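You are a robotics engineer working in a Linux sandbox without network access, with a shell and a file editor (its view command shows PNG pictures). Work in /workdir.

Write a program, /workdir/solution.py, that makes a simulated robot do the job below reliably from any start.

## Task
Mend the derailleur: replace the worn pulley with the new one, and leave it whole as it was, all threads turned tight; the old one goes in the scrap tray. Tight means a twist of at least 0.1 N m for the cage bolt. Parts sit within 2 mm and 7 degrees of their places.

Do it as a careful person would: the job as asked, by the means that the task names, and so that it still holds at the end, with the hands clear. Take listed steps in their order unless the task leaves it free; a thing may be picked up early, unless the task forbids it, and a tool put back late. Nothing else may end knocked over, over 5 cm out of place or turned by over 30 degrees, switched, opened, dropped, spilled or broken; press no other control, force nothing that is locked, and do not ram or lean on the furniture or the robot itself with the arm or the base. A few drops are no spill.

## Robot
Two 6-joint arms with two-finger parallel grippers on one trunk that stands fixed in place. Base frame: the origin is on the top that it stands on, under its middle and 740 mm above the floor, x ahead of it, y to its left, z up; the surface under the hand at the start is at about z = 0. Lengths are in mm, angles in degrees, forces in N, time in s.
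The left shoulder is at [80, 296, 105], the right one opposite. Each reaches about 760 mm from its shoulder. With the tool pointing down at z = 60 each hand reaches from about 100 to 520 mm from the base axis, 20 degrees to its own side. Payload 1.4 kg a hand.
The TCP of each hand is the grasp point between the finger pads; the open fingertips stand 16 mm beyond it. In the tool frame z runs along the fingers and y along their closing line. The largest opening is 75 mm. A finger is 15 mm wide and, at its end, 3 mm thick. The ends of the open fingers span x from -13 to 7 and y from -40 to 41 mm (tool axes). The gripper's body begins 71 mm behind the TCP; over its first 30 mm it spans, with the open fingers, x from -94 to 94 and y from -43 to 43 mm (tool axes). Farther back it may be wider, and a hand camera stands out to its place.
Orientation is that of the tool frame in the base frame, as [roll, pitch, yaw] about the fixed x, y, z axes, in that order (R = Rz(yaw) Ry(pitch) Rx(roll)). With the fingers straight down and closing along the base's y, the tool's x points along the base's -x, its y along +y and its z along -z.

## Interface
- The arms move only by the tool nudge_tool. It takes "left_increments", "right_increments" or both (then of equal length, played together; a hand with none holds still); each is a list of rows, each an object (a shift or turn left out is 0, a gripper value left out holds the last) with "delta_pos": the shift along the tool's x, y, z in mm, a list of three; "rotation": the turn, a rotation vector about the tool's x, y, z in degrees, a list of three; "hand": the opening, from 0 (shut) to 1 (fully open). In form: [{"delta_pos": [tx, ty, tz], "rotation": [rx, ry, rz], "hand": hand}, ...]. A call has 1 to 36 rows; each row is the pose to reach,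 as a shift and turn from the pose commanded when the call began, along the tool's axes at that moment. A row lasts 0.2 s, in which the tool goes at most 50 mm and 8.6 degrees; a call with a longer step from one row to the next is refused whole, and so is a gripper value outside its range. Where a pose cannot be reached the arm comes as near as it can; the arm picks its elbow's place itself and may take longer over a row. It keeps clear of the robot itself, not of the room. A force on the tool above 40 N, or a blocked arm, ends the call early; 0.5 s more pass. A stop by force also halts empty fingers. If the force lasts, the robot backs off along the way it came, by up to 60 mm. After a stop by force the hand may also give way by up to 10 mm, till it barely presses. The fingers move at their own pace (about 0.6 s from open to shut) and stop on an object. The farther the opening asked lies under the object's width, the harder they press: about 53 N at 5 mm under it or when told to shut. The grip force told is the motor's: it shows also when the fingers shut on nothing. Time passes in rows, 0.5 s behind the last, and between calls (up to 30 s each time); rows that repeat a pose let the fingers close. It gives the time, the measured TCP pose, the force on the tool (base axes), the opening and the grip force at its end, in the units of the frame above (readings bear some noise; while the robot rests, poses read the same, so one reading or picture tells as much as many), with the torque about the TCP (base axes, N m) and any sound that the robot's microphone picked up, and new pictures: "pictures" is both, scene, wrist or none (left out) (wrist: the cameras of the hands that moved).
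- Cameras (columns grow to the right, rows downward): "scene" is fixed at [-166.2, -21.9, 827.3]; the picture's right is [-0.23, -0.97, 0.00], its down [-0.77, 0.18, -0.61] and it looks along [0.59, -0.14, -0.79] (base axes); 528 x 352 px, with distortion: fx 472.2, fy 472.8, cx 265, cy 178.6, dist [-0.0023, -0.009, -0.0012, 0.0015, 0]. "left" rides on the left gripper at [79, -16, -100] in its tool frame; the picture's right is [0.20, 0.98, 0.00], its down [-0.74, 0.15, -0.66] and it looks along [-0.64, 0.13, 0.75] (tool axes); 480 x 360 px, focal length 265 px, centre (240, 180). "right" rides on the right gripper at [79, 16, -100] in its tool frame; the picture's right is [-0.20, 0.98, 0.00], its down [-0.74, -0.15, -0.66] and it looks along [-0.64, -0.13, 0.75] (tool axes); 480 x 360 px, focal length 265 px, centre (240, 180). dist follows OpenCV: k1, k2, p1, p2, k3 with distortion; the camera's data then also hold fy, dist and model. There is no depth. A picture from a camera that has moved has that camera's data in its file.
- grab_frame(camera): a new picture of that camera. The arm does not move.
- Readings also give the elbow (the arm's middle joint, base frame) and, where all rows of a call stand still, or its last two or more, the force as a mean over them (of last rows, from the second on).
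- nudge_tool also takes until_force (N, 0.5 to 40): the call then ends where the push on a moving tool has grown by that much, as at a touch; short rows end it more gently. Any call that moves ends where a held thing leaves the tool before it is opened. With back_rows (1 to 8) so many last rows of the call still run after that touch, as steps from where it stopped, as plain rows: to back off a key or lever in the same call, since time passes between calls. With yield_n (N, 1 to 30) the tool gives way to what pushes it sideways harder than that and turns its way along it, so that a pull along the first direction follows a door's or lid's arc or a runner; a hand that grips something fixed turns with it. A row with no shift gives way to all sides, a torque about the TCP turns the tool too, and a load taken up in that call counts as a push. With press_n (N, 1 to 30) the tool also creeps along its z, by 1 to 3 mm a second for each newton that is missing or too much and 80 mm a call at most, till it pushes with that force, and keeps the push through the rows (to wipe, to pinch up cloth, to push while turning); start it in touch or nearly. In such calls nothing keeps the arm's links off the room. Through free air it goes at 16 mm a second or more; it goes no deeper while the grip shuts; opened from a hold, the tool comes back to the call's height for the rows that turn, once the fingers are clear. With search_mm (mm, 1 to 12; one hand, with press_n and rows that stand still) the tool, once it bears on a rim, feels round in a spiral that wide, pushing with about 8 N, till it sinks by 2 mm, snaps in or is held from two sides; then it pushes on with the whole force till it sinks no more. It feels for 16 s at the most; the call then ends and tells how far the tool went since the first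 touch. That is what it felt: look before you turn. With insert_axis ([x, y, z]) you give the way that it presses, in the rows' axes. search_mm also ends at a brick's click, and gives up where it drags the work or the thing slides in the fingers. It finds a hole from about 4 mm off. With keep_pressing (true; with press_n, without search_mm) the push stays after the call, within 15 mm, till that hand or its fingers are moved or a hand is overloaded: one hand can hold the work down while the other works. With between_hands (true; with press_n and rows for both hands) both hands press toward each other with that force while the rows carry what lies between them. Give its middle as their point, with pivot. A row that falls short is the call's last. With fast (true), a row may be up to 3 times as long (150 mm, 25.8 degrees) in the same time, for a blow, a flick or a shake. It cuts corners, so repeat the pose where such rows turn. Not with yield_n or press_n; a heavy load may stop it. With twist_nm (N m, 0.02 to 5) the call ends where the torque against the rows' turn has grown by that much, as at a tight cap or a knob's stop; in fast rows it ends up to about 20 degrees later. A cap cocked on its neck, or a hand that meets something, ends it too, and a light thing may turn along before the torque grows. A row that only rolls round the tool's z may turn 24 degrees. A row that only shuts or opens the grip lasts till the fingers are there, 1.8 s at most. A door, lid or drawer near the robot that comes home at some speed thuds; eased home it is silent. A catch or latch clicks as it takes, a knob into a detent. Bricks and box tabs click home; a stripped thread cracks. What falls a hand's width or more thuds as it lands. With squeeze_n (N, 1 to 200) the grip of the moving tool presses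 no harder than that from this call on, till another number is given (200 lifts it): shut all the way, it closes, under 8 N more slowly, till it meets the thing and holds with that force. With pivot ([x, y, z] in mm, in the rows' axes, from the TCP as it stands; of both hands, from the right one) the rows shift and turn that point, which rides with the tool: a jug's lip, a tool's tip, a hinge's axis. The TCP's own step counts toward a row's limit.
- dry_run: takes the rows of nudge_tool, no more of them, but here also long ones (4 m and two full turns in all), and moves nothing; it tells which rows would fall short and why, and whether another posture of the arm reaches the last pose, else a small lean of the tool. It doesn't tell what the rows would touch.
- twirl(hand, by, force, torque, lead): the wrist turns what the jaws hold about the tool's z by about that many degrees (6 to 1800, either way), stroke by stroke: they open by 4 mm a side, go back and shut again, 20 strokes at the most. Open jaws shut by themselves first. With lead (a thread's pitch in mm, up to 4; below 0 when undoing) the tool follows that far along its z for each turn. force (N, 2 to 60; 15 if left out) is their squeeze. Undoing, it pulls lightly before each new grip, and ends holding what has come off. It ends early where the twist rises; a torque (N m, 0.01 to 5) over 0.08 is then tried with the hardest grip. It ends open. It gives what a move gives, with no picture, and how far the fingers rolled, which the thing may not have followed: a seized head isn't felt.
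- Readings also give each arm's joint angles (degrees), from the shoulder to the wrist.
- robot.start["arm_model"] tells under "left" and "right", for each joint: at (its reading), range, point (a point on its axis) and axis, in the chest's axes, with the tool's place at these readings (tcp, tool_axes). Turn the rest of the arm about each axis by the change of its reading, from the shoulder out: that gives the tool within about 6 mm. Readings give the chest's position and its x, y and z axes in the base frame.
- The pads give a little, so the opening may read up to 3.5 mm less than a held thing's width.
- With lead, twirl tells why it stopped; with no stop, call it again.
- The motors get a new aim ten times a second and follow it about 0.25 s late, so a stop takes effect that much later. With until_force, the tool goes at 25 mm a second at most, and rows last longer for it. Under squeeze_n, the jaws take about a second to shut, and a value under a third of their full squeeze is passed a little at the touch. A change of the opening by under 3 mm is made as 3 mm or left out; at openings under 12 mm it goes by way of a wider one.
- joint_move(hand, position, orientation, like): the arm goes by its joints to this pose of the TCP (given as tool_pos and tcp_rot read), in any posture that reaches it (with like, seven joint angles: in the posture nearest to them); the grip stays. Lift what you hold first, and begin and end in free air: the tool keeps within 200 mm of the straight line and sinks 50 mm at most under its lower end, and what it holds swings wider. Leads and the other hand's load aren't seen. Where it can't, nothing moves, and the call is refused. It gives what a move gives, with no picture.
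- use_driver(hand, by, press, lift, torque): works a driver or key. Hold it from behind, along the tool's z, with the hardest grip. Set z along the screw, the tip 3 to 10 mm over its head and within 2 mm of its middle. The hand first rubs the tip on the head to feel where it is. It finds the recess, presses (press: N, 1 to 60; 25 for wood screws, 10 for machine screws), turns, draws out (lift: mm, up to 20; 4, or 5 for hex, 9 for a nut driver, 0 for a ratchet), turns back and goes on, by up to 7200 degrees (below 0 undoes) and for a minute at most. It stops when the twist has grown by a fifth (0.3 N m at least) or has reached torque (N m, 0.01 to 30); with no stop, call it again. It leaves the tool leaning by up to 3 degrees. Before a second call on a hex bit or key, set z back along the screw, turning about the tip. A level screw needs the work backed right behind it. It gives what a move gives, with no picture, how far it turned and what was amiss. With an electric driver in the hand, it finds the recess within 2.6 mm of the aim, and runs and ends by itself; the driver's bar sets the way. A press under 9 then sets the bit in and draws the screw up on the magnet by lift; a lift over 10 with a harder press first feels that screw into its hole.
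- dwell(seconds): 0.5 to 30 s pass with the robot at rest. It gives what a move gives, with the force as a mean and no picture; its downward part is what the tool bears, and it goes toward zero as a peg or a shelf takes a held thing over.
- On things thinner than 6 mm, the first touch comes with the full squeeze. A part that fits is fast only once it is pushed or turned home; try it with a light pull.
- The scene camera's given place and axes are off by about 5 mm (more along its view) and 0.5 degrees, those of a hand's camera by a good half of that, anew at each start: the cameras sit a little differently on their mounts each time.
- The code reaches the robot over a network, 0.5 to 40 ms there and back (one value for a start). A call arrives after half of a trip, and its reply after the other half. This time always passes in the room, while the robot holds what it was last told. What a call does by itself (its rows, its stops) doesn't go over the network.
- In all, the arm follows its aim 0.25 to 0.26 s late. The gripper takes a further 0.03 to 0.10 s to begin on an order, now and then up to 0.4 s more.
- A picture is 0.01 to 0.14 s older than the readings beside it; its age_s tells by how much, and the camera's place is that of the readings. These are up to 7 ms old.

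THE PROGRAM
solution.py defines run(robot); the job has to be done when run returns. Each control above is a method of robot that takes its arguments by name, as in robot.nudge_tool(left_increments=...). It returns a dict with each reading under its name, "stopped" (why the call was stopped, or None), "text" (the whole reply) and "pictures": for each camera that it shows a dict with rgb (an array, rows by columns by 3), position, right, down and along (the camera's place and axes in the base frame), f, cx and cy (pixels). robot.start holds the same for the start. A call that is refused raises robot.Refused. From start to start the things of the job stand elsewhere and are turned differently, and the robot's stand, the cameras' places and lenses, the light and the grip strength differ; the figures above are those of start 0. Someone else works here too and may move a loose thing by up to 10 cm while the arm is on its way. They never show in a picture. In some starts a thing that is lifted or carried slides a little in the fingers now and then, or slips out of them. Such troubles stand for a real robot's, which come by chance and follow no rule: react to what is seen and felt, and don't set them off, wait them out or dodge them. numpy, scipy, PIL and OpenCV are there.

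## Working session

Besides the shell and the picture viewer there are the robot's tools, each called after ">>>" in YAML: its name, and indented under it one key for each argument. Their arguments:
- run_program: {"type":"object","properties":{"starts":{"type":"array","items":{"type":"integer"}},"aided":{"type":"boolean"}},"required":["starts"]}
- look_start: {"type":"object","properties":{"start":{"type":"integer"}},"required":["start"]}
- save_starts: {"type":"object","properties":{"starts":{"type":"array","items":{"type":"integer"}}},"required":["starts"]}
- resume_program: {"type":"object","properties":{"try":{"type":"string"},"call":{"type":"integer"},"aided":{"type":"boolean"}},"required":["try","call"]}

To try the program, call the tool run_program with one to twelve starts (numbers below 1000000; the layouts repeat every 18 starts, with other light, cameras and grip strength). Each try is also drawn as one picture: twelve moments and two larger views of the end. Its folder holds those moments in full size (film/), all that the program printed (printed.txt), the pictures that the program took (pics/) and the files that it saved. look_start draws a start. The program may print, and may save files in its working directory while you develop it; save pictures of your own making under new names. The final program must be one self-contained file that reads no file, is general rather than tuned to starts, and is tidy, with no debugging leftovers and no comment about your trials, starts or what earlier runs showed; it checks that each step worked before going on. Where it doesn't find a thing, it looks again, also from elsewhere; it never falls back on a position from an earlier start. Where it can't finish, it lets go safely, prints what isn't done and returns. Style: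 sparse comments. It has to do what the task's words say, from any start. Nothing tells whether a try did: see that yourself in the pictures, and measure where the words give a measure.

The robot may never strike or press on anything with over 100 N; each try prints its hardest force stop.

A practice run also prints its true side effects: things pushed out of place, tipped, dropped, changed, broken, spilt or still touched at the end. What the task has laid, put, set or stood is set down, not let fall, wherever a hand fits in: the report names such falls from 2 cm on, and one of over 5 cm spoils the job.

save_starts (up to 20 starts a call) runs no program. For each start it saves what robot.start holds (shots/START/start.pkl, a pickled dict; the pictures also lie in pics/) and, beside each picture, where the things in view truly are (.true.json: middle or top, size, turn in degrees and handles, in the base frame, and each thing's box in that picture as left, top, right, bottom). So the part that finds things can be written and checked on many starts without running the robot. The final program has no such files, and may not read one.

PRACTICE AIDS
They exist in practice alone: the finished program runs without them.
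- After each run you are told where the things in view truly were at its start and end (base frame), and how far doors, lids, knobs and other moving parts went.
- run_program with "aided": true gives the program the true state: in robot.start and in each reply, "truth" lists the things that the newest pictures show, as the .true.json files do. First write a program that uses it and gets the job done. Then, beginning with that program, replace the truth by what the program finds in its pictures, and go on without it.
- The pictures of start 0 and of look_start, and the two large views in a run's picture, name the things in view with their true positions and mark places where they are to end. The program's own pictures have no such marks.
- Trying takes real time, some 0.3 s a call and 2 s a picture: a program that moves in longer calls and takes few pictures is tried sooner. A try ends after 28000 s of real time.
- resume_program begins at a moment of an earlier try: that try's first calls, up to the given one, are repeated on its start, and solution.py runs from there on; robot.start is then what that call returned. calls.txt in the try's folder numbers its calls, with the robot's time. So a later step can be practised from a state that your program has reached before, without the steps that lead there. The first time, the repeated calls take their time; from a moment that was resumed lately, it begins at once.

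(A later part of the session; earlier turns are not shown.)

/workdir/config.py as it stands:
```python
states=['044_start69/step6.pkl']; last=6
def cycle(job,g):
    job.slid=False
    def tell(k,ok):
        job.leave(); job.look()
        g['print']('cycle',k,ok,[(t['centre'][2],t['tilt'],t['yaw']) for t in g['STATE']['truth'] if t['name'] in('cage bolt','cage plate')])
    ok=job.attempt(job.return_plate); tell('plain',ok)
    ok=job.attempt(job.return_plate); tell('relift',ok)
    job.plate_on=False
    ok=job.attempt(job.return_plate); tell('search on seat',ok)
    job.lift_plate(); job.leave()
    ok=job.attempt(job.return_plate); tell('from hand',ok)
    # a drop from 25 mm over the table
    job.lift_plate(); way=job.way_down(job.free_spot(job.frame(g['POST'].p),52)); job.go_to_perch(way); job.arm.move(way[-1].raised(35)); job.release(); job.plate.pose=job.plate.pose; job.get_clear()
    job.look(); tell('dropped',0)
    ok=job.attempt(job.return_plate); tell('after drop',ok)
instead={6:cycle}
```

```bash
cd /workdir && : > config.py && wc -l src/*.py && cat mk.sh && cat src/a_geom.py src/b_vision.py
```

```text
   227 src/a_geom.py
   161 src/b_vision.py
   222 src/c_arm.py
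   137 src/d_find.py
   243 src/e_job.py
   524 src/f_job.py
    13 src/x1.py
    32 src/x10.py
    34 src/x11.py
    29 src/x12.py
    24 src/x13.py
    30 src/x14.py
    21 src/x15.py
    30 src/x16.py
    32 src/x17.py
    13 src/x18.py
    17 src/x2.py
    24 src/x3.py
    29 src/x4.py
    19 src/x5.py
    23 src/x6.py
    20 src/x7.py
    27 src/x8.py
    28 src/x9.py
    88 src/x_base.py
    93 src/z_dev.py
  2140 total
cd /workdir; python3 build.py d_find.py e_job.py f_job.py $1 && python3 -m py_compile solution.py
"""Replaces a derailleur's worn pulley with the right hand, guided by its hand camera."""
from itertools import chain

import cv2
import numpy as np
from scipy.spatial.transform import Rotation

UP = np.array([0., 0., 1.])
TIP = 16.0
OPEN = 75.0
CAMERA_POS = np.array([79., 16., -100.])
CAMERA_ROT = Rotation.from_matrix(np.array(
    [[-0.2021, 0.9794, 0.0], [-0.7383, -0.1524, -0.657], [-0.6434, -0.1328, 0.7539]]).T).as_matrix()


class Trouble(Exception):
    pass


def turn(vector):
    return Rotation.from_rotvec(vector, degrees=True).as_matrix()


def turn_vector(matrix):
    return Rotation.from_matrix(matrix).as_rotvec(degrees=True)


def spin(angle):
    return turn([0, 0, angle])


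def unit(v):
    return np.asarray(v, float) / (np.linalg.norm(v) + 1e-12)


def heading(v):
    return float(np.degrees(np.arctan2(v[1], v[0])))


def wrap(angle, period=360.0):
    return (angle + period / 2) % period - period / 2


def down(yaw):
    """Fingers down; the camera then looks toward the heading yaw."""
    return spin(yaw) @ np.diag([-1., 1., -1.])


class Pose:
    def __init__(self, p=(0, 0, 0), R=np.eye(3)):
        self.p, self.R = np.array(p, float), np.array(R, float)

    def __matmul__(self, other):
        return Pose(self.p + self.R @ other.p, self.R @ other.R)

    def __call__(self, points):
        return np.asarray(points, float) @ self.R.T + self.p

    def inverse(self):
        return Pose(-self.R.T @ self.p, self.R.T)

    def plus(self, step):
        """Shifted by step[:3] and turned on the spot by step[3:6], both in the outer axes."""
        return Pose(self.p + step[:3], turn(step[3:6]) @ self.R)

    def minus(self, other):
        return np.r_[self.p - other.p, turn_vector(self.R @ other.R.T)]

    def shifted(self, by):
        return Pose(self.p + by, self.R)

    def raised(self, by):
        return Pose(self.p + UP * by, self.R)

    def at_height(self, z):
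        return Pose([self.p[0], self.p[1], z], self.R)

    @property
    def tilt(self):
        return float(np.degrees(np.arccos(min(1.0, abs(self.R[2, 2])))))


def line(a, b, n):
    return [a.plus(b.minus(a) * k / n) for k in range(1, n + 1)]


# ---------------------------------------------------------------- outlines

BRIGHT, DARK = np.full(3, 1 / 3), np.full(3, -1 / 3)
STEEL_ON_BLUE = np.array([0.6, 0.3, 0.0])
BLUE_ON_TABLE = np.array([-0.8, 0.0, 0.4])
RED = np.array([0.65, -0.7, 0.0])


class Edges:
    """Points on outlines that run anticlockwise, with tangents and the colour step from outside to inside.
    The top of a side wall (wall 1) counts only where that wall is turned away, its foot (-1) only where it shows."""

    def __init__(self, points, tangents, step, name, wall=1):
        n = len(points)
        self.points, self.tangents = np.asarray(points, float), np.asarray(tangents, float)
        self.step = np.broadcast_to(step, (n, 3))
        self.name = np.broadcast_to(np.asarray(name, object), n)
        self.wall = np.broadcast_to(wall, n)

    def fields(self):
        return self.points, self.tangents, self.step, self.name, self.wall

    def __add__(self, other):
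        return Edges(*(np.concatenate(pair) for pair in zip(self.fields(), other.fields())))

    def __getitem__(self, which):
        return Edges(*(field[which] for field in self.fields()))

    def placed(self, pose):
        return Edges(pose(self.points), self.tangents @ pose.R.T, self.step, self.name, self.wall)


def join(parts):
    parts = list(parts)
    return sum(parts[1:], parts[0])


def path(corners, counts, step, name, wall=1, trim=0.1):
    corners = np.asarray(corners, float)
    points, tangents = [], []
    for a, b, n in zip(corners[:-1], corners[1:], np.broadcast_to(counts, len(corners) - 1)):
        for k in range(n):
            points.append(a + (b - a) * (trim + (1 - 2 * trim) * (k + 0.5) / n))
            tangents.append(unit(b - a))
    return Edges(points, tangents, step, name, wall)


def arc(centre, radius, n, step, name, wall=1, span=(0, 360)):
    a = np.radians(span[0] + (span[1] - span[0]) * (np.arange(n) + 0.5) / n)
    return Edges(np.c_[np.cos(a), np.sin(a), 0 * a] * radius + centre,
                 np.c_[-np.sin(a), np.cos(a), 0 * a], step, name, wall)


def hexagon(centre, flat, n, step, name):
    a = np.radians(30 + 60 * np.arange(7))
    return path(np.c_[np.cos(a), np.sin(a), 0 * a] * flat / 0.866 + centre, n, step, name, trim=0.15)


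def teeth(z, tip, tip_half, root_half, step, name):
    tooth = path([[20, -root_half, z], [tip, -tip_half, z], [tip, tip_half, z], [20, root_half, z]],
                 [2, 1, 2], step, name, trim=0.15)
    return join(tooth.placed(Pose(R=spin(k * TOOTH))) for k in range(11))


# The derailleur's frame: origin on the table under the guide pulley, x toward the other pulley.
TOOTH = 360 / 11
SPAN = 72.0
PULLEY_Z, PLATE_Z, HEAD_Z, RIB_Z = 62.0, 76.0, 81.0, 87.0
STAND = join([hexagon([x, y, 10.2], 4.4, 2, STEEL_ON_BLUE, 'screw') for x in (-38, 59.7) for y in (28.3, 91.2)]
             + [hexagon([18, 78, 47.35], 6.4, 3, BRIGHT, 'knuckle'),
                path([[-49, 16.9, 6.6], [71.2, 16.9, 6.6], [71.2, 102.2, 6.6], [-49, 102.2, 6.6], [-49, 16.9, 6.6]],
                     14, BLUE_ON_TABLE, 'base', trim=0.03)])
STAND_COVER = [(64, (0, 0), (0, 0), 26), (60, (0, 0), (SPAN, 0), 11), (58, (-17, 14), (-17, 14), 16),
               (45, (-17, 14), (18, 78), 15), (32, (-17, 14), (18, 78), 16), (20, (18, 78), (18, 78), 13),
               (38, (18, 78), (46, 88), 5)]
# Pulleys have their origin at the foot of the bore, the plate at the middle of its top face.
GUIDE = teeth(6.68, 26.05, 1.78, 2.7, BRIGHT, 'guide')
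WORN = teeth(6.5, 24.78, 0.78, 1.54, DARK, 'worn') + join(
    arc([0, 0, z], 17.3, 11, DARK, 'worn', wall) for z, wall in ((6.5, 1), (3.5, -1)))
NEW = teeth(6.65, 26.0, 1.66, 2.6, RED, 'new') + arc([0, 0, 10.65], 9.04, 20, -RED, 'ring', wall=0)
PLATE = join([arc([-SPAN / 2, 0, 0], 14.7, 30, BRIGHT, 'plate', span=(37, 323)),
              arc([SPAN / 2, 0, 0], 14.7, 30, BRIGHT, 'plate', span=(-143, 143)),
              path([[-20, -7.8, 0], [20, -7.8, 0]], 12, BRIGHT, 'plate', trim=0),
              path([[20, 7.8, 0], [-20, 7.8, 0]], 12, BRIGHT, 'plate', trim=0)])
INNER = join([arc([SPAN, 0, 62], 12.7, 24, DARK, 'inner', span=(-135, 135)),
              path([[29, -7.8, 62], [60, -7.8, 62]], 8, DARK, 'inner', trim=0),
              path([[60, 7.8, 62], [29, 7.8, 62]], 8, DARK, 'inner', trim=0)])
PLATE_COVER = [(-1, (-36, 0), (-36, 0), 16), (-1, (36, 0), (36, 0), 16), (-1, (-36, 0), (36, 0), 9)] + [
    (z, (-11, 0), (11, 0), 3.5) for z in (4, 8, 11)]
PLATE_SEAT = Pose([SPAN / 2, 0, PLATE_Z])
FLANGE = arc([0, 0, 0.6], 6.67, 24, DARK, 'flange', wall=0)
# The finger on the tool's +y side, shut: far root, far tip, near tip, outer tip, knee, shoulder.
FINGER = np.array([[-51.1, 1.87, -37.4], [-6.6, 0, 15.2], [5.45, 0.2, 15.95], [6.14, 2.64, 16.1],
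                   [6.2, 7.45, -11.3], [6.4, 23.6, -50.3]])
# Upright columns, each given as height, two ends and radius.
STAND_SOLIDS = [(73, (0, 0), (0, 0), 26.5), (76, (0, 0), (SPAN, 0), 13), (59, (-17, 14), (-17, 14), 17),
                (48, (-17, 14), (18, 78), 17), (43, (18, 78), (48, 89), 7), (43, (18, 78), (14, 104), 7)]
LEAFLET_SIZE, LEAFLET_FACE = (420, 265), unit([0, -2, 1])


def off_line(points, a, b):
    """Level distances from a segment."""
    d, points = np.subtract(b, a), points[..., :2] - a
    along = np.clip(points @ d / (d @ d + 1e-9), 0, 1)
    return np.linalg.norm(points - along[..., None] * d, axis=-1)


def covered(points, eye, cover):
    """Which points lie behind level capsules, each given as height, two ends and radius."""
    hidden = np.zeros(len(points), bool)
    for z, a, b, radius in cover:
        t = (z - points[:, 2]) / (eye[2] - points[:, 2])
        hidden |= (t > 1e-3) & (off_line(points + t[:, None] * (eye - points), a, b) < radius)
    return hidden


def moved_cover(cover, pose):
    return [(pose([*a, z])[2], pose([*a, z])[:2], pose([*b, z])[:2], r) for z, a, b, r in cover]


def finger_edges(width):
    parts = []
    for side in (-1, 1):
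        corners = (FINGER + [0, width / 2, 0]) * [1, side, 1]
        corners[0] = corners[1] + 0.7 * (corners[0] - corners[1])
        far = int(width > (15 if side < 0 else 50))
        part = path(corners, [40 * far, 6 * far, 2 * (width > 8), 14, 24], DARK, 'finger', 0, 0.08)
        part.tangents = part.tangents * -side
        parts.append(part)
    return join(parts)


def hand_points(width):
    """Points on fingers, body, camera and wrist, in the fingertips' frame."""
    sections = (0, 7, 3), (13, 18, 5), (27, 30, 8), (40, 41, 13), (53, 52, 19), (66, 94, 24)
    fingers = [[x, side * (width / 2 + y), -back] for back, far, thick in sections
               for x in np.linspace(-far, 6.5, 2 + far // 16) for side in (-1, 1) for y in (0, thick)]
    body = [[x, y, -back] for x in range(-94, 11, 26) for y in (-43, -15, 15, 43) for back in (87, 117)]
    camera = [[x, y, -back] for x in (40, 72, 102) for y in (0, 32) for back in (108, 141)]
    wrist = [[x - 44, y, -back] for x, y in ((40, 0), (-40, 0), (0, 40), (0, -40)) for back in (150, 190, 230)]
    return np.array(fingers + body + camera + wrist, float)

# ---------------------------------------------------------------- fitting outlines to pictures

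class Picture:
    def __init__(self, data, width=OPEN):
        self.rgb = np.asarray(data['rgb'])
        self.image = cv2.GaussianBlur(self.rgb.astype(np.float32), (0, 0), 0.7)
        self.gain = np.clip(110 / (cv2.GaussianBlur(self.image.mean(2), (0, 0), 3) + 10), 1, 3)
        self.f, self.centre = float(data['f']), np.array([data['cx'], data['cy']], float)
        self.width = width
        self.blocked = np.zeros(self.rgb.shape[:2], np.uint8)
        self.camera = None

    def pixels(self, points):
        """Of points in the camera's frame."""
        return self.centre + self.f * points[..., :2] / np.maximum(points[..., 2:], 1.0)

    def project(self, points):
        return self.pixels(self.camera.inverse()(points))

    def colours(self, pixels, order=cv2.INTER_CUBIC):
        at = (pixels - 0.5).astype(np.float32)
        return cv2.remap(self.image, at[..., 0], at[..., 1], order, borderMode=cv2.BORDER_REPLICATE)

    def cells(self, pixels):
        at = np.clip(pixels, 0, np.subtract(self.blocked.shape[::-1], 1)).astype(int)
        return at[..., 1], at[..., 0]

    def free(self, pixels):
        inside = (pixels > 3) & (pixels < np.subtract(self.blocked.shape[::-1], 3))
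        return inside.all(-1) & (self.blocked[self.cells(pixels)] == 0)

    def block(self, points, margin=3):
        """Masks the hull of points in the camera's frame."""
        hull = cv2.convexHull(np.round(self.pixels(points)).astype(np.int32))
        cv2.fillConvexPoly(self.blocked, hull, 1)
        cv2.polylines(self.blocked, [hull], True, 1, 2 * margin)

    def block_fingers(self, mount):
        body = np.vstack([FINGER, [[6, 26, -70], [-55, 0, -60], [6, 0, -62]]]) + [0, self.width / 2, -TIP]
        for side in (-1, 1):
            for piece in ([0, 1, 2, 3, 4, 8], [0, 4, 5, 6, 7, 8]):
                self.block(mount.inverse()(body[piece] * [1, side, 1]))
        self.blocked[int(self.centre[1] + 0.39 * self.f):] = 1

    def outline(self, edges, view, cover=()):
        """Pixels, outward normals and visibility of edges whose frame lies at view in the camera's."""
        pixels = self.pixels(view(edges.points))
        along = self.pixels(view(edges.points + 0.1 * edges.tangents)) - pixels
        along /= np.linalg.norm(along, axis=1, keepdims=True) + 1e-12
        eye = view.inverse().p
        sight = eye - edges.points
        facing = (edges.tangents[:, 1] * sight[:, 0] - edges.tangents[:, 0] * sight[:, 1]) / sight[:, 2]
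        seen = self.free(pixels) & ~covered(edges.points, eye, cover) & (edges.wall * (facing - 0.08) <= 0)
        return pixels, along[:, ::-1] * [-1, 1], seen

    def find_steps(self, pixels, normals, step, reach):
        """Offsets along the normals to the best colour steps, and their strengths."""
        s = np.arange(-reach - 1, reach + 1.01, 0.5)
        line = pixels[:, None] + s[None, :, None] * normals[:, None]
        across = (normals[:, ::-1] * [1, -1])[:, None]
        profile = np.einsum('nsc,nc->ns', sum(self.colours(line + k * across) for k in (-0.7, 0, 0.7)) / 3, step)
        slope = profile[:, :-2] - profile[:, 2:]
        left, middle, right, s = slope[:, :-2], slope[:, 1:-1], slope[:, 2:], s[2:-2]
        score = np.where((middle >= left) & (middle >= right), middle * np.exp(-0.6 * (s / reach) ** 2), 0)
        best = np.arange(len(pixels)), score.argmax(1)
        bend = np.minimum(left[best] - 2 * middle[best] + right[best], -1e-6)
        offset = s[best[1]] + np.clip(0.25 * (left[best] - right[best]) / bend, -0.5, 0.5)
        return offset, np.where(score[best] > 0, middle[best], 0) * self.gain[self.cells(pixels)]

    def match(self, pixels, normals, step, shifts):
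        """How well an outline agrees with the picture at each of the shifts, from -1 to 1."""
        at = pixels[None] + shifts[:, None]
        change = self.colours(at - 1.3 * normals, cv2.INTER_LINEAR) - self.colours(at + 1.3 * normals, cv2.INTER_LINEAR)
        return (np.tanh(np.einsum('knc,nc->kn', change, step) * self.gain[self.cells(at)] / 35) * self.free(at)).mean(1)


def pixel_grid(reach, pitch=1.0):
    s = np.arange(-reach, reach + 0.01, pitch)
    return np.stack(np.meshgrid(s, s), -1).reshape(-1, 2)


class Fit:
    """Least squares for parameters x, from the prior x = 0 with the given covariance.
    layout(x) lists (picture, edges, view, cover) for all that is to be matched."""
    NOISE = 0.3

    def __init__(self, layout, covariance, search=0, reaches=(3, 2, 1.5, 1.5)):
        self.layout = layout
        self.prior = np.linalg.inv(covariance)
        self.x = np.zeros(len(covariance))
        self.information = np.zeros_like(self.prior)
        self.names, self.good = np.zeros(0, object), np.zeros(0, bool)
        shift = self.best_shift(search) if search else 0.0
        for reach in reaches:
            self.improve(reach, shift)
            shift = 0.0
        self.covariance = np.linalg.inv(self.prior + self.information)

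    def best_shift(self, search):
        shifts = pixel_grid(search, 1.0 if search < 10 else 1.5)
        total = -0.02 * (shifts ** 2).sum(1) / search ** 2
        for picture, edges, view, cover in self.layout(self.x):
            pixels, normals, seen = picture.outline(edges, view, cover)
            if seen.any():
                total = total + seen.sum() / 100 * picture.match(pixels[seen], normals[seen], edges.step[seen], shifts)
        return shifts[total.argmax()]

    def pixels(self, x):
        return np.vstack([picture.pixels(view(edges.points)) for picture, edges, view, _ in self.layout(x)])

    def improve(self, reach, shift):
        rows = []
        for picture, edges, view, cover in self.layout(self.x):
            pixels, normals, seen = picture.outline(edges, view, cover)
            pixels = pixels + shift
            offset, strength = picture.find_steps(pixels, normals, edges.step, reach)
            rows.append((pixels + offset[:, None] * normals, normals, seen & picture.free(pixels), strength,
                         np.sign(edges.step.sum(1).round(2)), edges.name))
        found, normals, seen, strength, glare, names = (np.concatenate(column) for column in zip(*rows))
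        now = self.pixels(self.x)
        slopes = np.stack([((self.pixels(self.x + 0.01 * d) - now) * normals).sum(1) / 0.01
                           for d in np.eye(len(self.x))] + [glare], 1)
        gap = ((found - now) * normals).sum(1)
        # The last unknown is how far bright things spread over dark ones.
        prior = np.pad(self.prior, (0, 1))
        prior[-1, -1] = 1 / 0.2 ** 2
        trust = seen * np.clip((strength - 5) / 8, 0, 1)
        noise = max(self.NOISE, reach / 5)
        weight = trust / noise ** 2
        for _ in range(5):
            normal = slopes.T @ (slopes * weight[:, None])
            step = np.linalg.solve(normal + prior, slopes.T @ (weight * gap) - prior @ np.r_[self.x, 0])
            miss = gap - slopes @ step
            weight = trust / noise ** 2 / (1 + (miss / (1.5 * noise)) ** 2) ** 2
        self.x = self.x + step[:-1]
        self.information = normal[:-1, :-1] - np.outer(normal[:-1, -1], normal[-1, :-1]) / (normal + prior)[-1, -1]
        self.names, self.good = names[seen], ((trust > 0.3) & (abs(miss) < 0.6))[seen]

    def count(self, *names):
        return int(self.good[np.isin(self.names, names)].sum() if names else self.good.sum())

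    def share(self, *names):
        return self.count(*names) / max(1, np.isin(self.names, names).sum() if names else len(self.good))


def spread(*sigmas):
    return np.diag(np.square(np.hstack(sigmas), dtype=float))


def find_mount(pictures):
    """The camera's pose in the fingertips' frame, from the outlines of the fingers."""
    nominal = Pose(CAMERA_POS - [0, 0, TIP], CAMERA_ROT)
    fingers = [finger_edges(picture.width).placed(Pose([0, 0, -TIP])) for picture in pictures]
    start = nominal
    for search, reaches in ((16, (5, 4, 3)), (0, (3, 2, 1.5, 1.5))):
        fit = Fit(lambda x: [(picture, edges, start.plus(x).inverse(), ()) for picture, edges in zip(pictures, fingers)],
                  spread([4] * 3, [0.2] * 3), search, reaches)
        start = Pose(start.plus(fit.x).p, nominal.R) if search else start.plus(fit.x)
    return start, fit.share()
```

```bash
cd /workdir && cat src/c_arm.py src/d_find.py
```

```text
# ---------------------------------------------------------------- the arm

def strides(way, pace):
    return max(np.linalg.norm(way[:3]) / pace, np.linalg.norm(way[3:]) / 7.5)


class Chain:
    JOINTS = [0, 1, 3, 4, 5, 6]
    STRETCHED = 36.0

    def __init__(self, start):
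        model, chest = start['arm_model']['right'], np.array(start['chest position'])
        self.at, self.limits, points, axes = (np.array(model[key], float)[self.JOINTS]
                                              for key in ('at', 'range', 'point', 'axis'))
        self.points, self.axes = points + chest, axes / np.linalg.norm(axes, axis=1, keepdims=True)
        tool = Rotation.from_matrix(np.array(model['tool_axes']).T).as_matrix()
        self.tip = Pose(model['tcp'] + chest, tool) @ Pose([0, 0, TIP])
        self.foot = self.points[0] * [1, 1, 0]

    def forward(self, q):
        """The fingertips' pose and its slopes by the joint angles."""
        link, joints = Pose(), []
        for point, axis, angle in zip(self.points, self.axes, q - self.at):
            joints.append((link(point), link.R @ axis))
            R = cv2.Rodrigues(axis * np.radians(angle))[0]
            link = link @ Pose(point - R @ point, R)
        tip = link @ self.tip
        points, axes = (np.array(column) for column in zip(*joints))
        return tip, np.hstack([np.radians(np.cross(axes, tip.p - points)), axes]).T

    def solve(self, goal):
        """Joint angles for a pose, and by how many degrees they keep clear of their ends."""
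        base = heading(goal.p - self.foot)
        q = np.array([base, 25, 80, 65, 90, wrap(base - heading(-goal.R[:, 0]))])
        for _ in range(25):
            tip, slopes = self.forward(q)
            miss = goal.minus(tip)
            if abs(miss).max() < 0.05:
                ends = np.minimum(q - self.limits[:, 0], self.limits[:, 1] - q)
                return q, min(ends.min(), q[2] - self.STRETCHED)
            step = np.linalg.solve(slopes.T @ slopes + 1e-3 * np.eye(6), slopes.T @ miss)
            q = q + step / max(1, abs(step).max() / 15)
        return q, -90.0


class Arm:
    """The right arm. Poses are those of the fingertips' middle; what the motors read is corrected by
    offsets that are learnt from pictures of the derailleur."""
    SLACK = np.array([0.13, 0.06, 0.06, 0.08, 0.1, 0.12])
    SOFT = 0.4
    FRICTION = np.array([0.12, 0.27, 0.27, 0.11, 0.17, 0.17])

    def __init__(self, robot):
        self.robot, self.reply = robot, robot.start
        self.chain = Chain(robot.start)
        self.mount = Pose(CAMERA_POS - [0, 0, TIP], CAMERA_ROT)
        self.offsets = np.zeros(18)
        self.doubt = spread([0.5, 0.7, 0.7, 1.2, 1.2, 1.5], [10, 10, 5], [1, 1, 4], [1.2] * 3, [0.7] * 3)
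        self.slack = np.zeros(6)
        self.aim = self.reading
        self.load = self.held = None

    @property
    def reading(self):
        R = Rotation.from_euler('xyz', self.reply['right_tcp_rot'], degrees=True).as_matrix()
        return Pose(self.reply['right_tool_pos'], R) @ Pose([0, 0, TIP])

    @property
    def joints(self):
        return np.array(self.reply['right_joint angles'])[Chain.JOINTS]

    @property
    def width(self):
        return float(self.reply['right_width'])

    @property
    def force(self):
        return np.array(self.reply['right_contact_force'])

    @property
    def pose(self):
        return self.reading.plus(self.sensitivity(self.joints) @ self.offsets + self.slack)

    def sensitivity(self, q):
        tip, slopes = self.chain.forward(q)
        lever = np.radians(np.cross(np.eye(3), tip.p - self.chain.foot - [300, 0, 80])).T
        none = np.zeros((3, 3))
        return np.hstack([slopes, np.block([[np.eye(3), lever, tip.R, none], [none, np.eye(3), none, tip.R]])])

    def slack_spread(self):
        slopes = self.chain.forward(self.joints)[1] * self.SLACK
        return slopes @ slopes.T + spread([0.12] * 3, [0.05] * 3)

    def uncertainty(self):
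        A = self.sensitivity(self.joints)
        return A @ self.doubt @ A.T + self.slack_spread()

    def learn(self, pose, covariance):
        A = self.sensitivity(self.joints)
        gain = self.doubt @ A.T @ np.linalg.inv(A @ self.doubt @ A.T + self.slack_spread() + covariance)
        self.offsets = self.offsets + gain @ (pose.minus(self.reading) - A @ self.offsets)
        self.doubt = self.doubt - gain @ A @ self.doubt + 1e-4 * np.eye(18)

    def believe(self, pose):
        self.slack = pose.minus(self.reading) - self.sensitivity(self.joints) @ self.offsets

    def uncorrected(self, pose):
        return pose.plus(-self.sensitivity(self.chain.solve(pose)[0]) @ self.offsets)

    def as_read(self, goal):
        return self.reading.plus(self.uncorrected(goal).minus(self.uncorrected(self.pose)))

    def room(self, goal):
        return self.chain.solve(self.uncorrected(goal))[1]

    def picture(self):
        picture = Picture(self.robot.grab_frame(camera='right')['pictures']['right'], self.width)
        picture.camera = self.pose @ self.mount
        picture.block_fingers(self.mount)
        return picture

    def play(self, aims, widths=None, touching=False, **options):
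        """Sends commanded poses, one a row, and keeps track of where the command ends."""
        back = Pose([0, 0, -TIP])
        origin, rows = (self.aim @ back).inverse(), []
        for aim, width in zip(aims, np.broadcast_to(widths, len(aims))):
            step = origin @ aim @ back
            rows.append({'delta_pos': step.p.tolist(), 'rotation': turn_vector(step.R).tolist()})
            if width is not None:
                rows[-1]['hand'] = float(np.clip(width / OPEN, 0, 1))
        self.reply = self.robot.nudge_tool(right_increments=rows, **options)
        if self.reply['stopped']:
            aims = [self.reading]
        elif self.cut_short:
            way = [pose for a, b in zip([self.aim] + aims, aims) for pose in line(a, b, 8)]
            aims = [min(way, key=lambda pose: np.linalg.norm(pose.minus(self.reading)))]
        self.aim = aims[-1]
        if not touching:
            self.lag = np.clip(self.lag, -1.3 * self.FRICTION, 1.3 * self.FRICTION)
        if self.load and self.width < 0.6 * self.load.width:
            raise Trouble(f'the {self.unload().name} slipped out of the fingers')
        if self.reply['stopped'] and not touching:
            raise Trouble('the hand met something on its way')

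    def unload(self):
        part, self.load = self.load, None
        part.pose = self.pose @ self.held
        return part

    @property
    def cut_short(self):
        return bool(self.reply['stopped']) or 'out of reach' in self.reply['text']

    @property
    def lag(self):
        """How far each joint trails its command."""
        return np.linalg.solve(self.chain.forward(self.joints)[1], self.aim.minus(self.reading))

    @lag.setter
    def lag(self, lag):
        self.aim = self.reading.plus(self.chain.forward(self.joints)[1] @ lag)

    def go(self, aim, width=None, pace=25.0, hold=0, **options):
        n = int(strides(aim.minus(self.aim), pace)) + 1
        self.play(line(self.aim, aim, min(n, 36 - hold)) + [aim] * hold, width, **options)

    def shift(self, by, width=None, **options):
        self.go(self.aim.shifted(by), width, **options)

    def move(self, goal, width=None, touching=False, **options):
        """A straight move that leads each joint by its friction."""
        if np.abs(goal.minus(self.pose)).max() > 12:
            self.slack = np.zeros(6)
        aim = self.as_read(goal)
        slopes = self.chain.forward(self.chain.solve(aim)[0])[1]
        travel = np.linalg.solve(slopes, aim.minus(self.reading))
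        share = np.clip(abs(travel) / self.SOFT, 0, 1)
        lead = share * self.FRICTION * np.sign(travel) + (1 - share) * np.clip(self.lag, -self.FRICTION, self.FRICTION)
        self.go(aim.plus(slopes @ lead), width, touching=touching, **options)
        if not touching and not self.cut_short:
            self.lag += np.where(abs(travel) > 0.6, 0.6, 0) * (lead - self.lag)

    def travel(self, goal, width=None):
        """A move through free air in which the joints turn evenly."""
        self.slack = np.zeros(6)
        pace, width = (15, None) if self.load else (25, width)
        a, b = (self.chain.solve(pose)[0] for pose in (self.aim, self.as_read(goal)))
        way = [self.chain.forward(q)[0] for q in np.linspace(a, b, 9)]
        n = int(8 * max(strides(q.minus(p), pace) for p, q in zip(way, way[1:]))) + 1
        aims = [self.chain.forward(q)[0] for q in np.linspace(a, b, n + 1)[1:]]
        for k in range(0, n, 36):
            self.play(aims[k:k + 36], width)

    def settle(self, goal, within=0.5, tries=6, pace=25.0):
        for _ in range(tries):
            miss = goal.minus(self.pose)
            if np.linalg.norm(miss[:3] * [1, 1, 0.7]) < within and np.linalg.norm(miss[3:]) < 0.8:
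                return
            self.move(goal, pace=pace)

    def fingers(self, width, **options):
        self.play([self.aim] * 3, width, touching=True, **options)

    def roll(self, angle, rise=0.0, pace=20.0, **options):
        """Turns about the fingers' axis, anticlockwise as seen from above."""
        start, n = self.pose, min(35, int(abs(angle) / pace) + 1)
        zero, aims = self.uncorrected(start).p, []
        for share in np.arange(1, n + 1) / n:
            turned = Pose(R=spin(-angle * share))
            shift = self.uncorrected((start @ turned).raised(rise * share)).p - zero
            aims.append((self.aim @ turned).shifted(shift))
        self.play(aims + aims[-1:], **options)

    def wiggle(self, goal, reach, lean):
        """Circles about a pose while bearing down, twisting to and fro and leaning the way it goes."""
        aim, aims = self.as_read(goal).raised(-4), []
        for k in range(36):
            swell = min(1, (k + 1) / 4, (35 - k) / 8)
            way = swell * spin(30 * k + 100 * reach)[:, 0]
            aims.append(aim.plus(np.r_[reach * way, lean * np.cross(UP, way) + UP * 2.5 * swell * np.sin(1.4 * k)]))
        self.play(aims, touching=True)


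# ---------------------------------------------------------------- finding things

class Grid:
    """Cells of a level plane, x along the rows."""

    def __init__(self, low, high, pitch):
        self.low, self.pitch = np.array(low), pitch
        self.xy = np.stack(np.meshgrid(*(np.arange(a, b, pitch) for a, b in zip(low, high)), indexing='ij'), -1)

    def points(self, z):
        return np.dstack([self.xy, np.full(self.xy.shape[:2], z)])

    def lookup(self, values, points):
        cells = np.clip(np.round((points[:, :2] - self.low) / self.pitch), 0, np.subtract(values.shape, 1)).astype(int)
        return values[cells[:, 0], cells[:, 1]]

    def view(self, picture, z):
        """The picture's colours on the plane at height z, and where they are seen."""
        pixels = picture.project(self.points(z))
        return picture.colours(pixels, cv2.INTER_LINEAR), picture.free(pixels)

    def stencil(self, reach):
        s = self.pitch * np.arange(-(reach // self.pitch), reach // self.pitch + 1)
        return np.stack(np.meshgrid(s, s, indexing='ij'), -1)

    def peak(self, values):
        return values.max(), self.xy[np.unravel_index(values.argmax(), values.shape)]

    def best_place(self, values, pattern, reach, yaws):
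        """The score and pose at which a pattern, a function of x and y, agrees best with the values."""
        best = -np.inf, None
        for yaw in yaws:
            kernel = pattern(*np.moveaxis(self.stencil(reach) @ spin(yaw)[:2, :2], -1, 0)).astype(np.float32)
            score, place = self.peak(cv2.filter2D(np.float32(values), -1, kernel / abs(kernel).sum(),
                                                  borderType=cv2.BORDER_CONSTANT))
            if score > best[0]:
                best = score, Pose([*place, 0], spin(yaw))
        return best


def plate_candidates(picture, z, most=6):
    """Poses at height z where two dark bolts on bright discs stand the plate's span apart."""
    grid = Grid(picture.camera.p[:2] - 330, picture.camera.p[:2] + 330, 1.5)
    colours, seen = grid.view(picture, z)
    light = np.log(colours[..., :2].mean(2) + 15)
    radius = np.linalg.norm(grid.stencil(13), axis=2)
    disc, ring = (cv2.filter2D(light, -1, part / part.sum()) for part in (radius < 5, (radius > 8.5) & (radius < 13)))
    score = (ring - disc) * seen
    peaks = np.argwhere((score == cv2.dilate(score, np.ones((13, 13)))) & (score > 0.5))
    spots = sorted(((score[i, j], grid.xy[i, j]) for i, j in peaks), key=lambda spot: -spot[0])[:20]
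    pairs = [(min(s, t), Pose([*(a + b) / 2, z], spin(heading(b - a))))
             for k, (s, a) in enumerate(spots) for t, b in spots[:k] if abs(np.linalg.norm(b - a) - SPAN) < 8]
    return [pose for _, pose in sorted(pairs, key=lambda pair: -pair[0])[:most]]


def box(x, y, half_x, half_y):
    return (abs(x) < half_x) & (abs(y) < half_y)


class Table:
    """Tells things on the table by their colour, with the grey fingers as the white standard."""

    def __init__(self, pictures, foot):
        self.grid = Grid(foot[:2] - [100, 560], foot[:2] + [700, 560], 4.0)
        self.radius = np.linalg.norm(self.grid.xy - foot[:2], axis=2)
        fingers = np.vstack([picture.image[200:270][picture.blocked[200:270] > 0] for picture in pictures])
        self.white = np.median(fingers / (fingers.mean(1, keepdims=True) + 1e-3), 0)
        views = [self.hues(picture, 0) for picture in pictures]
        self.tint = np.median(np.hstack([warmth[seen & (self.radius < 330)] for _, warmth, seen in views]))

    def hues(self, picture, z):
        """Red over green and red over blue on a plane, and where they are seen."""
        colours, seen = self.grid.view(picture, z)
        red, green, blue = np.moveaxis(np.log(colours / self.white + 4), -1, 0)
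        return red - green, red - blue, seen & (self.radius < 700)

    def surface(self, pictures, z=0):
        """1 where the table is bare, -1 under grey things."""
        bare = grey = False
        for picture in pictures:
            _, warmth, seen = self.hues(picture, z)
            bare = bare | seen & (abs(warmth - self.tint) < 0.14)
            grey = grey | seen & (abs(warmth - 0.05) < 0.18)
        return np.where(bare, 1, -1 * grey)

    def tray(self, pictures):
        def pattern(x, y):
            return 1.5 * (box(x, y, 100, 80) & ~box(x, y, 80, 60)) - box(x, y, 70, 50)
        score, pose = self.grid.best_place(self.surface(pictures, 15), pattern, 130, range(0, 180, 5))
        return pose if score > 0.45 else None

    def leaflet(self, pictures):
        """The middle of its front edge, with y pointing behind it."""
        def pattern(x, y):
            return 1.0 * (box(x, y, 235, 30) & ((y < 0) | (abs(x) > 210))) - box(x, y - 25, 210, 25)
        score, pose = self.grid.best_place(self.surface(pictures), pattern, 245, range(0, 360, 4))
        return pose if score > 0.65 else None

    def driver(self, pictures):
        votes = np.zeros(self.radius.shape, np.float32)
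        for picture in pictures:
            for z in (85, 115, 145):
                redness, warmth, seen = self.hues(picture, z)
                votes += seen * np.where(warmth - redness > 0.8, 1, -0.5)
        score, place = self.grid.peak(cv2.GaussianBlur(votes, (0, 0), 1))
        return place if score > 1.5 else None

    def red(self, picture, z):
        redness, warmth, seen = self.hues(picture, z)
        return seen & (redness > 0.3) & (warmth < 1.35 * redness)

    def dark(self, picture, z):
        colours, seen = self.grid.view(picture, z)
        light = colours.max(2)
        return seen & (light < 0.7 * np.median(light[seen]))

    def spots(self, pictures, colour, leaflet, z, fill=0.15):
        """Where most of a colour lies within a pulley's outline, leaving out the leaflet's print."""
        radius = np.linalg.norm(self.grid.stencil(48), axis=2)
        disc, around = radius < 23, (radius > 32) & (radius < 48)
        score = np.zeros(self.radius.shape, np.float32)
        for picture in pictures:
            found = colour(self, picture, z)
            if leaflet:
                eye, points = leaflet.inverse()(picture.camera.p), leaflet.inverse()(self.grid.points(z))
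                found &= ~behind_leaflet(eye + (points - eye) * (eye[2] - 12) / (eye[2] - z), eye)
            score = np.maximum(score, cv2.filter2D(np.float32(found), -1, disc / disc.sum() - around / around.sum()))
        peaks = (score == cv2.dilate(score, np.ones((9, 9)))) & (score > fill)
        return [Pose([*place, z]) for place in self.grid.xy[peaks][np.argsort(-score[peaks])[:3]]]


def behind_leaflet(points, eye):
    depth, lead = points @ LEAFLET_FACE, eye @ LEAFLET_FACE
    x = eye[0] + (points[..., 0] - eye[0]) * lead / np.maximum(lead - depth, 1)
    return (depth < 0) & (abs(x) < LEAFLET_SIZE[0] / 2 + 15)
```

```bash
cd /workdir && cat src/e_job.py
```

```text
# ---------------------------------------------------------------- looking and moving about

NEAR_VIEWS = [(h, 225, 150, 0) for h in (55, 27, 0, -27)]
FAR_VIEWS = [(h, 330, 210, 20) for h in (-26, -9, 8, 25)]
MORE_VIEWS = [(h, 280, 150, 5) for h in (45, 15, -15, -45)] + [(h, 160, 155, 0) for h in (-35, 0, 35)]
ALL_VIEWS = NEAR_VIEWS + FAR_VIEWS + MORE_VIEWS
POST = Pose([SPAN, 0, PULLEY_Z])
HIGH = 105.0


def spun(pose, angles):
    return [pose @ Pose(R=spin(angle)) for angle in angles]


def level(pose):
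    return Pose(pose.p, spin(heading(pose.R[:, 0])))


def fit_part(picture, edges, guesses, sigmas, search, least=20, share=0.6, camera=None):
    """The pose of a part that agrees best with a picture, or None."""
    view, best = (camera or picture.camera).inverse(), None
    for guess in guesses:
        fit = Fit(lambda x: [(picture, edges, view @ guess.plus(x), ())], spread(*sigmas), search)
        if fit.count() >= least and fit.share() > share:
            least, best = fit.count() + 1, guess.plus(fit.x)
    return best


class Bench:
    """What the hand knows of its surroundings, and how it gets about in them."""

    def __init__(self, robot):
        self.arm = Arm(robot)
        self.frame = self.table = self.bare = self.leaflet = self.tray = None
        self.columns, self.slid = [], False
        self.on_post, self.plate_on = WORN.placed(POST @ Pose(R=spin(180))), True

    def outline(self):
        edges, cover = STAND + GUIDE.placed(Pose([0, 0, PULLEY_Z], spin(180))), list(STAND_COVER)
        if self.on_post:
            cover.append((64, (SPAN, 0), (SPAN, 0), 25))
        edges += self.on_post or INNER
        if self.plate_on:
            edges += PLATE.placed(PLATE_SEAT)
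            cover += moved_cover(PLATE_COVER, PLATE_SEAT) + [(HEAD_Z, (x, 0), (x, 0), 4.3) for x in (0, SPAN)]
        return edges, cover

    def picture(self, fresh_grip=False):
        """Takes a picture; a load is measured in it, as it may have slid, and then masked."""
        arm, picture = self.arm, self.arm.picture()
        if arm.load:
            seen = arm.load.in_hand(picture, arm.held, arm.mount)
            moved = seen is None or (abs(seen.minus(arm.held)) > [0.9, 0.9, 1.5, 2.5, 2.5, 2.5]).any()
            self.slid = not fresh_grip and (self.slid or moved)
            if seen and (fresh_grip or moved):
                arm.held = seen
            picture.block(arm.mount.inverse()(arm.held(arm.load.edges.points)))
        return picture

    def look(self, search=4):
        """Takes a picture and corrects the hand's pose by the derailleur, if enough of that shows."""
        arm, picture = self.arm, self.picture()
        edges, cover = self.outline()
        arm.slack = np.zeros(6)
        prior = arm.pose
        fit = Fit(lambda x: [(picture, edges, (prior.plus(x) @ arm.mount).inverse() @ self.frame, cover)],
                  4 * arm.uncertainty(), search, (5, 4, 3, 2, 1.5, 1.5) if search > 8 else (3, 2, 1.5, 1.5))
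        if fit.count() > 24 and fit.share() > 0.5:
            if fit.count() > 50:
                arm.learn(prior.plus(fit.x), 4 * fit.covariance)
            arm.believe(prior.plus(fit.x))
        picture.camera = arm.pose @ arm.mount
        return picture

    def servo(self, goal):
        self.arm.move(goal)
        self.arm.settle(goal)
        return self.look()

    def at(self, x, y, z, yaw):
        return self.frame @ Pose([x, y, z], down(yaw))

    def outlook(self, bearing, radius, z, lean=0):
        return Pose(self.arm.chain.foot + spin(bearing) @ [radius, 0, z], spin(bearing) @ turn([0, -lean, 0]) @ down(0))

    def outward(self):
        """The heading, in the derailleur's frame, that points away from the arm's foot."""
        return heading(self.frame.R.T @ (self.frame(PLATE_SEAT.p) - self.arm.chain.foot))

    def views(self, outlooks):
        for outlook in outlooks:
            self.arm.travel(self.outlook(*outlook), OPEN)
            yield self.look(8) if self.frame else self.picture()

    def views_around(self, pose):
        """Pictures from over a pose, then of the whole table, the nearest first."""
        self.leave()
        away = (pose.p - self.arm.chain.foot)[:2]
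        over = heading(away), np.clip(np.linalg.norm(away), 200, 330), 135
        return self.views([over] + sorted(ALL_VIEWS, key=lambda view: np.linalg.norm(self.outlook(*view)([-40, 0, view[2]]) - pose.p)))

    def calibrate_camera(self):
        arm, start = self.arm, self.arm.robot.start
        pictures = [Picture(start['pictures']['right'], start['right_width'])]
        for width in (20, 40, 10):
            arm.travel(self.outlook(width - 15, 290, 140), width)
            arm.fingers(width)
            pictures.append(Picture(arm.robot.grab_frame(camera='right')['pictures']['right'], arm.width))
            arm.mount, share = find_mount(pictures)
            if share > 0.7:
                return
        raise Trouble("the fingers can't be made out in the hand's camera")

    def find_derailleur(self):
        edges, cover = self.outline()
        outlooks = [(h, r, 140) for r in (225, 305, 265) for h in (10, -10, 30)] + ALL_VIEWS
        for picture in chain([self.picture()], self.views(outlooks)):
            for plate in plate_candidates(picture, PLATE_Z):
                for guess in spun(plate, (0, 180)):
                    view = picture.camera.inverse()
                    fit = Fit(lambda x: [(picture, edges, view @ guess.plus(x) @ PLATE_SEAT.inverse(), cover)],
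                              spread([2, 2, 6], [3, 3, 2]), 0, (6, 5, 4, 3, 2, 1.5))
                    if fit.count() > 80 and fit.share() > 0.6:
                        seen = guess.plus(fit.x)
                        self.frame = level(seen).at_height(PLATE_Z) @ PLATE_SEAT.inverse()
                        self.arm.learn(self.frame @ PLATE_SEAT @ seen.inverse() @ self.arm.pose, spread([2] * 3, [1] * 3))
                        return
        raise Trouble("the derailleur wasn't found")

    def calibrate_arm(self):
        out = self.outward()
        for ahead, yaw, lean in ((0, 0, 0), (10, -55, 0), (0, 0, 22), (10, 40, 0), (20, 80, 0)):
            tips = self.frame @ PLATE_SEAT @ Pose([0, 0, HIGH + 5 - PLATE_Z], spin(out + yaw))
            self.arm.travel(tips @ Pose([ahead, 0, 0], turn([0, -lean, 0]) @ down(0)), 45)
            self.look(12)

    def survey(self):
        pictures = list(self.views(NEAR_VIEWS + FAR_VIEWS))
        self.table = Table(pictures, self.arm.chain.foot)
        self.bare = self.table.surface(pictures) > 0
        self.leaflet, self.tray = self.table.leaflet(pictures), self.table.tray(pictures)
        driver = self.table.driver(pictures)
        self.columns = [] if driver is None else [(157, driver, driver, 22)]
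        return pictures

    def gap(self, points, floor):
        """The least distance of points from the things that stand higher than floor."""
        solids = STAND_SOLIDS + [(73, (SPAN, 0), (SPAN, 0), 26)] * bool(self.on_post) \
            + [(RIB_Z, (0, 0), (SPAN, 0), 15)] * self.plate_on
        gaps = [np.maximum(off_line(points, a, b) - radius, points[:, 2] - top).min()
                for top, a, b, radius in moved_cover(solids, self.frame) + self.columns if top > floor]
        if self.leaflet:
            local = self.leaflet.inverse()(points)
            outside = abs(local[:, 0]) - LEAFLET_SIZE[0] / 2, local[:, 2] - LEAFLET_SIZE[1], local @ LEAFLET_FACE
            gaps.append(np.max(outside, 0).min() - 10)
        return min(gaps, default=np.inf)

    def backed(self, goal, by):
        """Drawn back along the fingers, and leant outward about the goal as far as it takes to be reached."""
        across = spin(heading(goal.p - self.arm.chain.foot))[:, 1]
        for lean in range(0, 48, 4):
            pose = Pose(goal.p, turn(-lean * across) @ goal.R) @ Pose([0, 0, -by])
            if self.arm.room(pose) > 3:
                break
        return pose

    def way_to(self, goal):
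        """From a gate high over the table by way of a perch down to the goal."""
        perch, foot = self.backed(goal, 115), self.arm.chain.foot
        radius = min(300, np.linalg.norm((perch.p - foot)[:2]))
        gate = Pose(self.outlook(heading(perch.p - foot), radius, 125).p, down(heading(-perch.R[:, 0])))
        return [gate, perch, self.backed(goal, 45), goal]

    def plan(self, options, width):
        """Of options given as pose and cost, the way to the best that can be reached."""
        hand, roomy = hand_points(width), 14
        points = np.vstack([hand, self.arm.held(self.arm.load.edges.points)]) if self.arm.load else hand
        rim = arc([0, 0, 0], 24, 12, RED, 'rim').points
        cover = moved_cover(self.outline()[1], self.frame)
        ground = np.where(cv2.erode(np.uint8(self.bare), np.ones((7, 7))), 0, 36)
        floor = options[0][0].p[2] + 12

        def clearance(pose):
            body = pose(hand[hand[:, 2] < -60])
            return min(roomy, self.gap(pose(points), floor), (body[:, 2] - self.table.grid.lookup(ground, body)).min() - 5)

        ranked = []
        for goal, cost in options:
            hidden = covered(goal.p + rim, (goal @ Pose([0, 0, -25]) @ self.arm.mount).p, cover).mean()
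            cost += 8 * hidden + abs(wrap(heading(-goal.R[:, 0]) - heading(goal.p - self.arm.chain.foot))) / 60
            if clearance(goal) > 1:
                ranked.append((clearance(goal) - cost, cost, goal))
        best, chosen = -np.inf, None
        for bound, cost, goal in sorted(ranked, key=lambda entry: -entry[0]):
            if bound > best and self.arm.room(goal) > 2:
                way, cost = self.way_to(goal), cost + max(0, 10 - self.arm.room(goal)) / 2
                gap = min(clearance(pose) for a, b in zip(way, way[1:]) for pose in line(a, b, 5))
                if gap > 1 and gap - cost > best and min(map(self.arm.room, way)) > 1:
                    best, chosen = gap - cost, way
        return chosen

    def go_to_perch(self, way, width=None):
        gate, perch = way[:2]
        if np.linalg.norm(self.arm.pose.p - perch.p) > 60:
            self.leave()
            self.arm.travel(gate, width)
        self.arm.travel(perch, width)

    def leave(self):
        """Draws the hand back and up to where it can travel freely."""
        arm = self.arm
        if arm.pose.p[2] < HIGH - 5:
            start = arm.pose
            for by in (45, 115):
                if arm.pose.p[2] < HIGH - 5:
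                    arm.move(self.backed(start, min(by, (HIGH + 5 - start.p[2]) / abs(start.R[2, 2]))), pace=12)
        away = arm.pose.p - arm.chain.foot
        if np.linalg.norm(away[:2]) > 370 or arm.pose.tilt > 10 and arm.pose.p[2] < 150:
            place = self.outlook(heading(away), min(300, np.linalg.norm(away[:2])), 125).p
            arm.travel(Pose(place, down(heading(-arm.pose.R[:, 0]))))

    def free_spot(self, near, radius):
        """A bare patch of table, within easy reach and just looked at."""
        grid = self.table.grid
        for _ in range(4):
            room = cv2.distanceTransform(np.uint8(self.bare), cv2.DIST_L2, 5) * grid.pitch
            for _, a, b, r in moved_cover(STAND_SOLIDS + [(73, (SPAN, 0), (SPAN, 0), 26)], self.frame):
                room = np.minimum(room, off_line(grid.xy, a, b) - r)
            usable = (room > radius + 15) & (self.table.radius > 200) & (self.table.radius < 380)
            if not usable.any():
                break
            spot = grid.peak(np.where(usable, -np.linalg.norm(grid.xy - near[:2], axis=2), -1e6))[1]
            away = spot - self.arm.chain.foot[:2]
            self.leave()
            picture, = self.views([(heading(away), min(300, np.linalg.norm(away) + 10), 140)])
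            patch = self.table.hues(picture, 0)[2] & (np.linalg.norm(grid.xy - spot, axis=2) < radius + 5)
            taken = patch & (self.table.surface([picture]) <= 0)
            if taken.sum() < 12:
                return Pose([*spot, 0])
            self.bare &= ~taken
        raise Trouble('there is no free patch of table')
```

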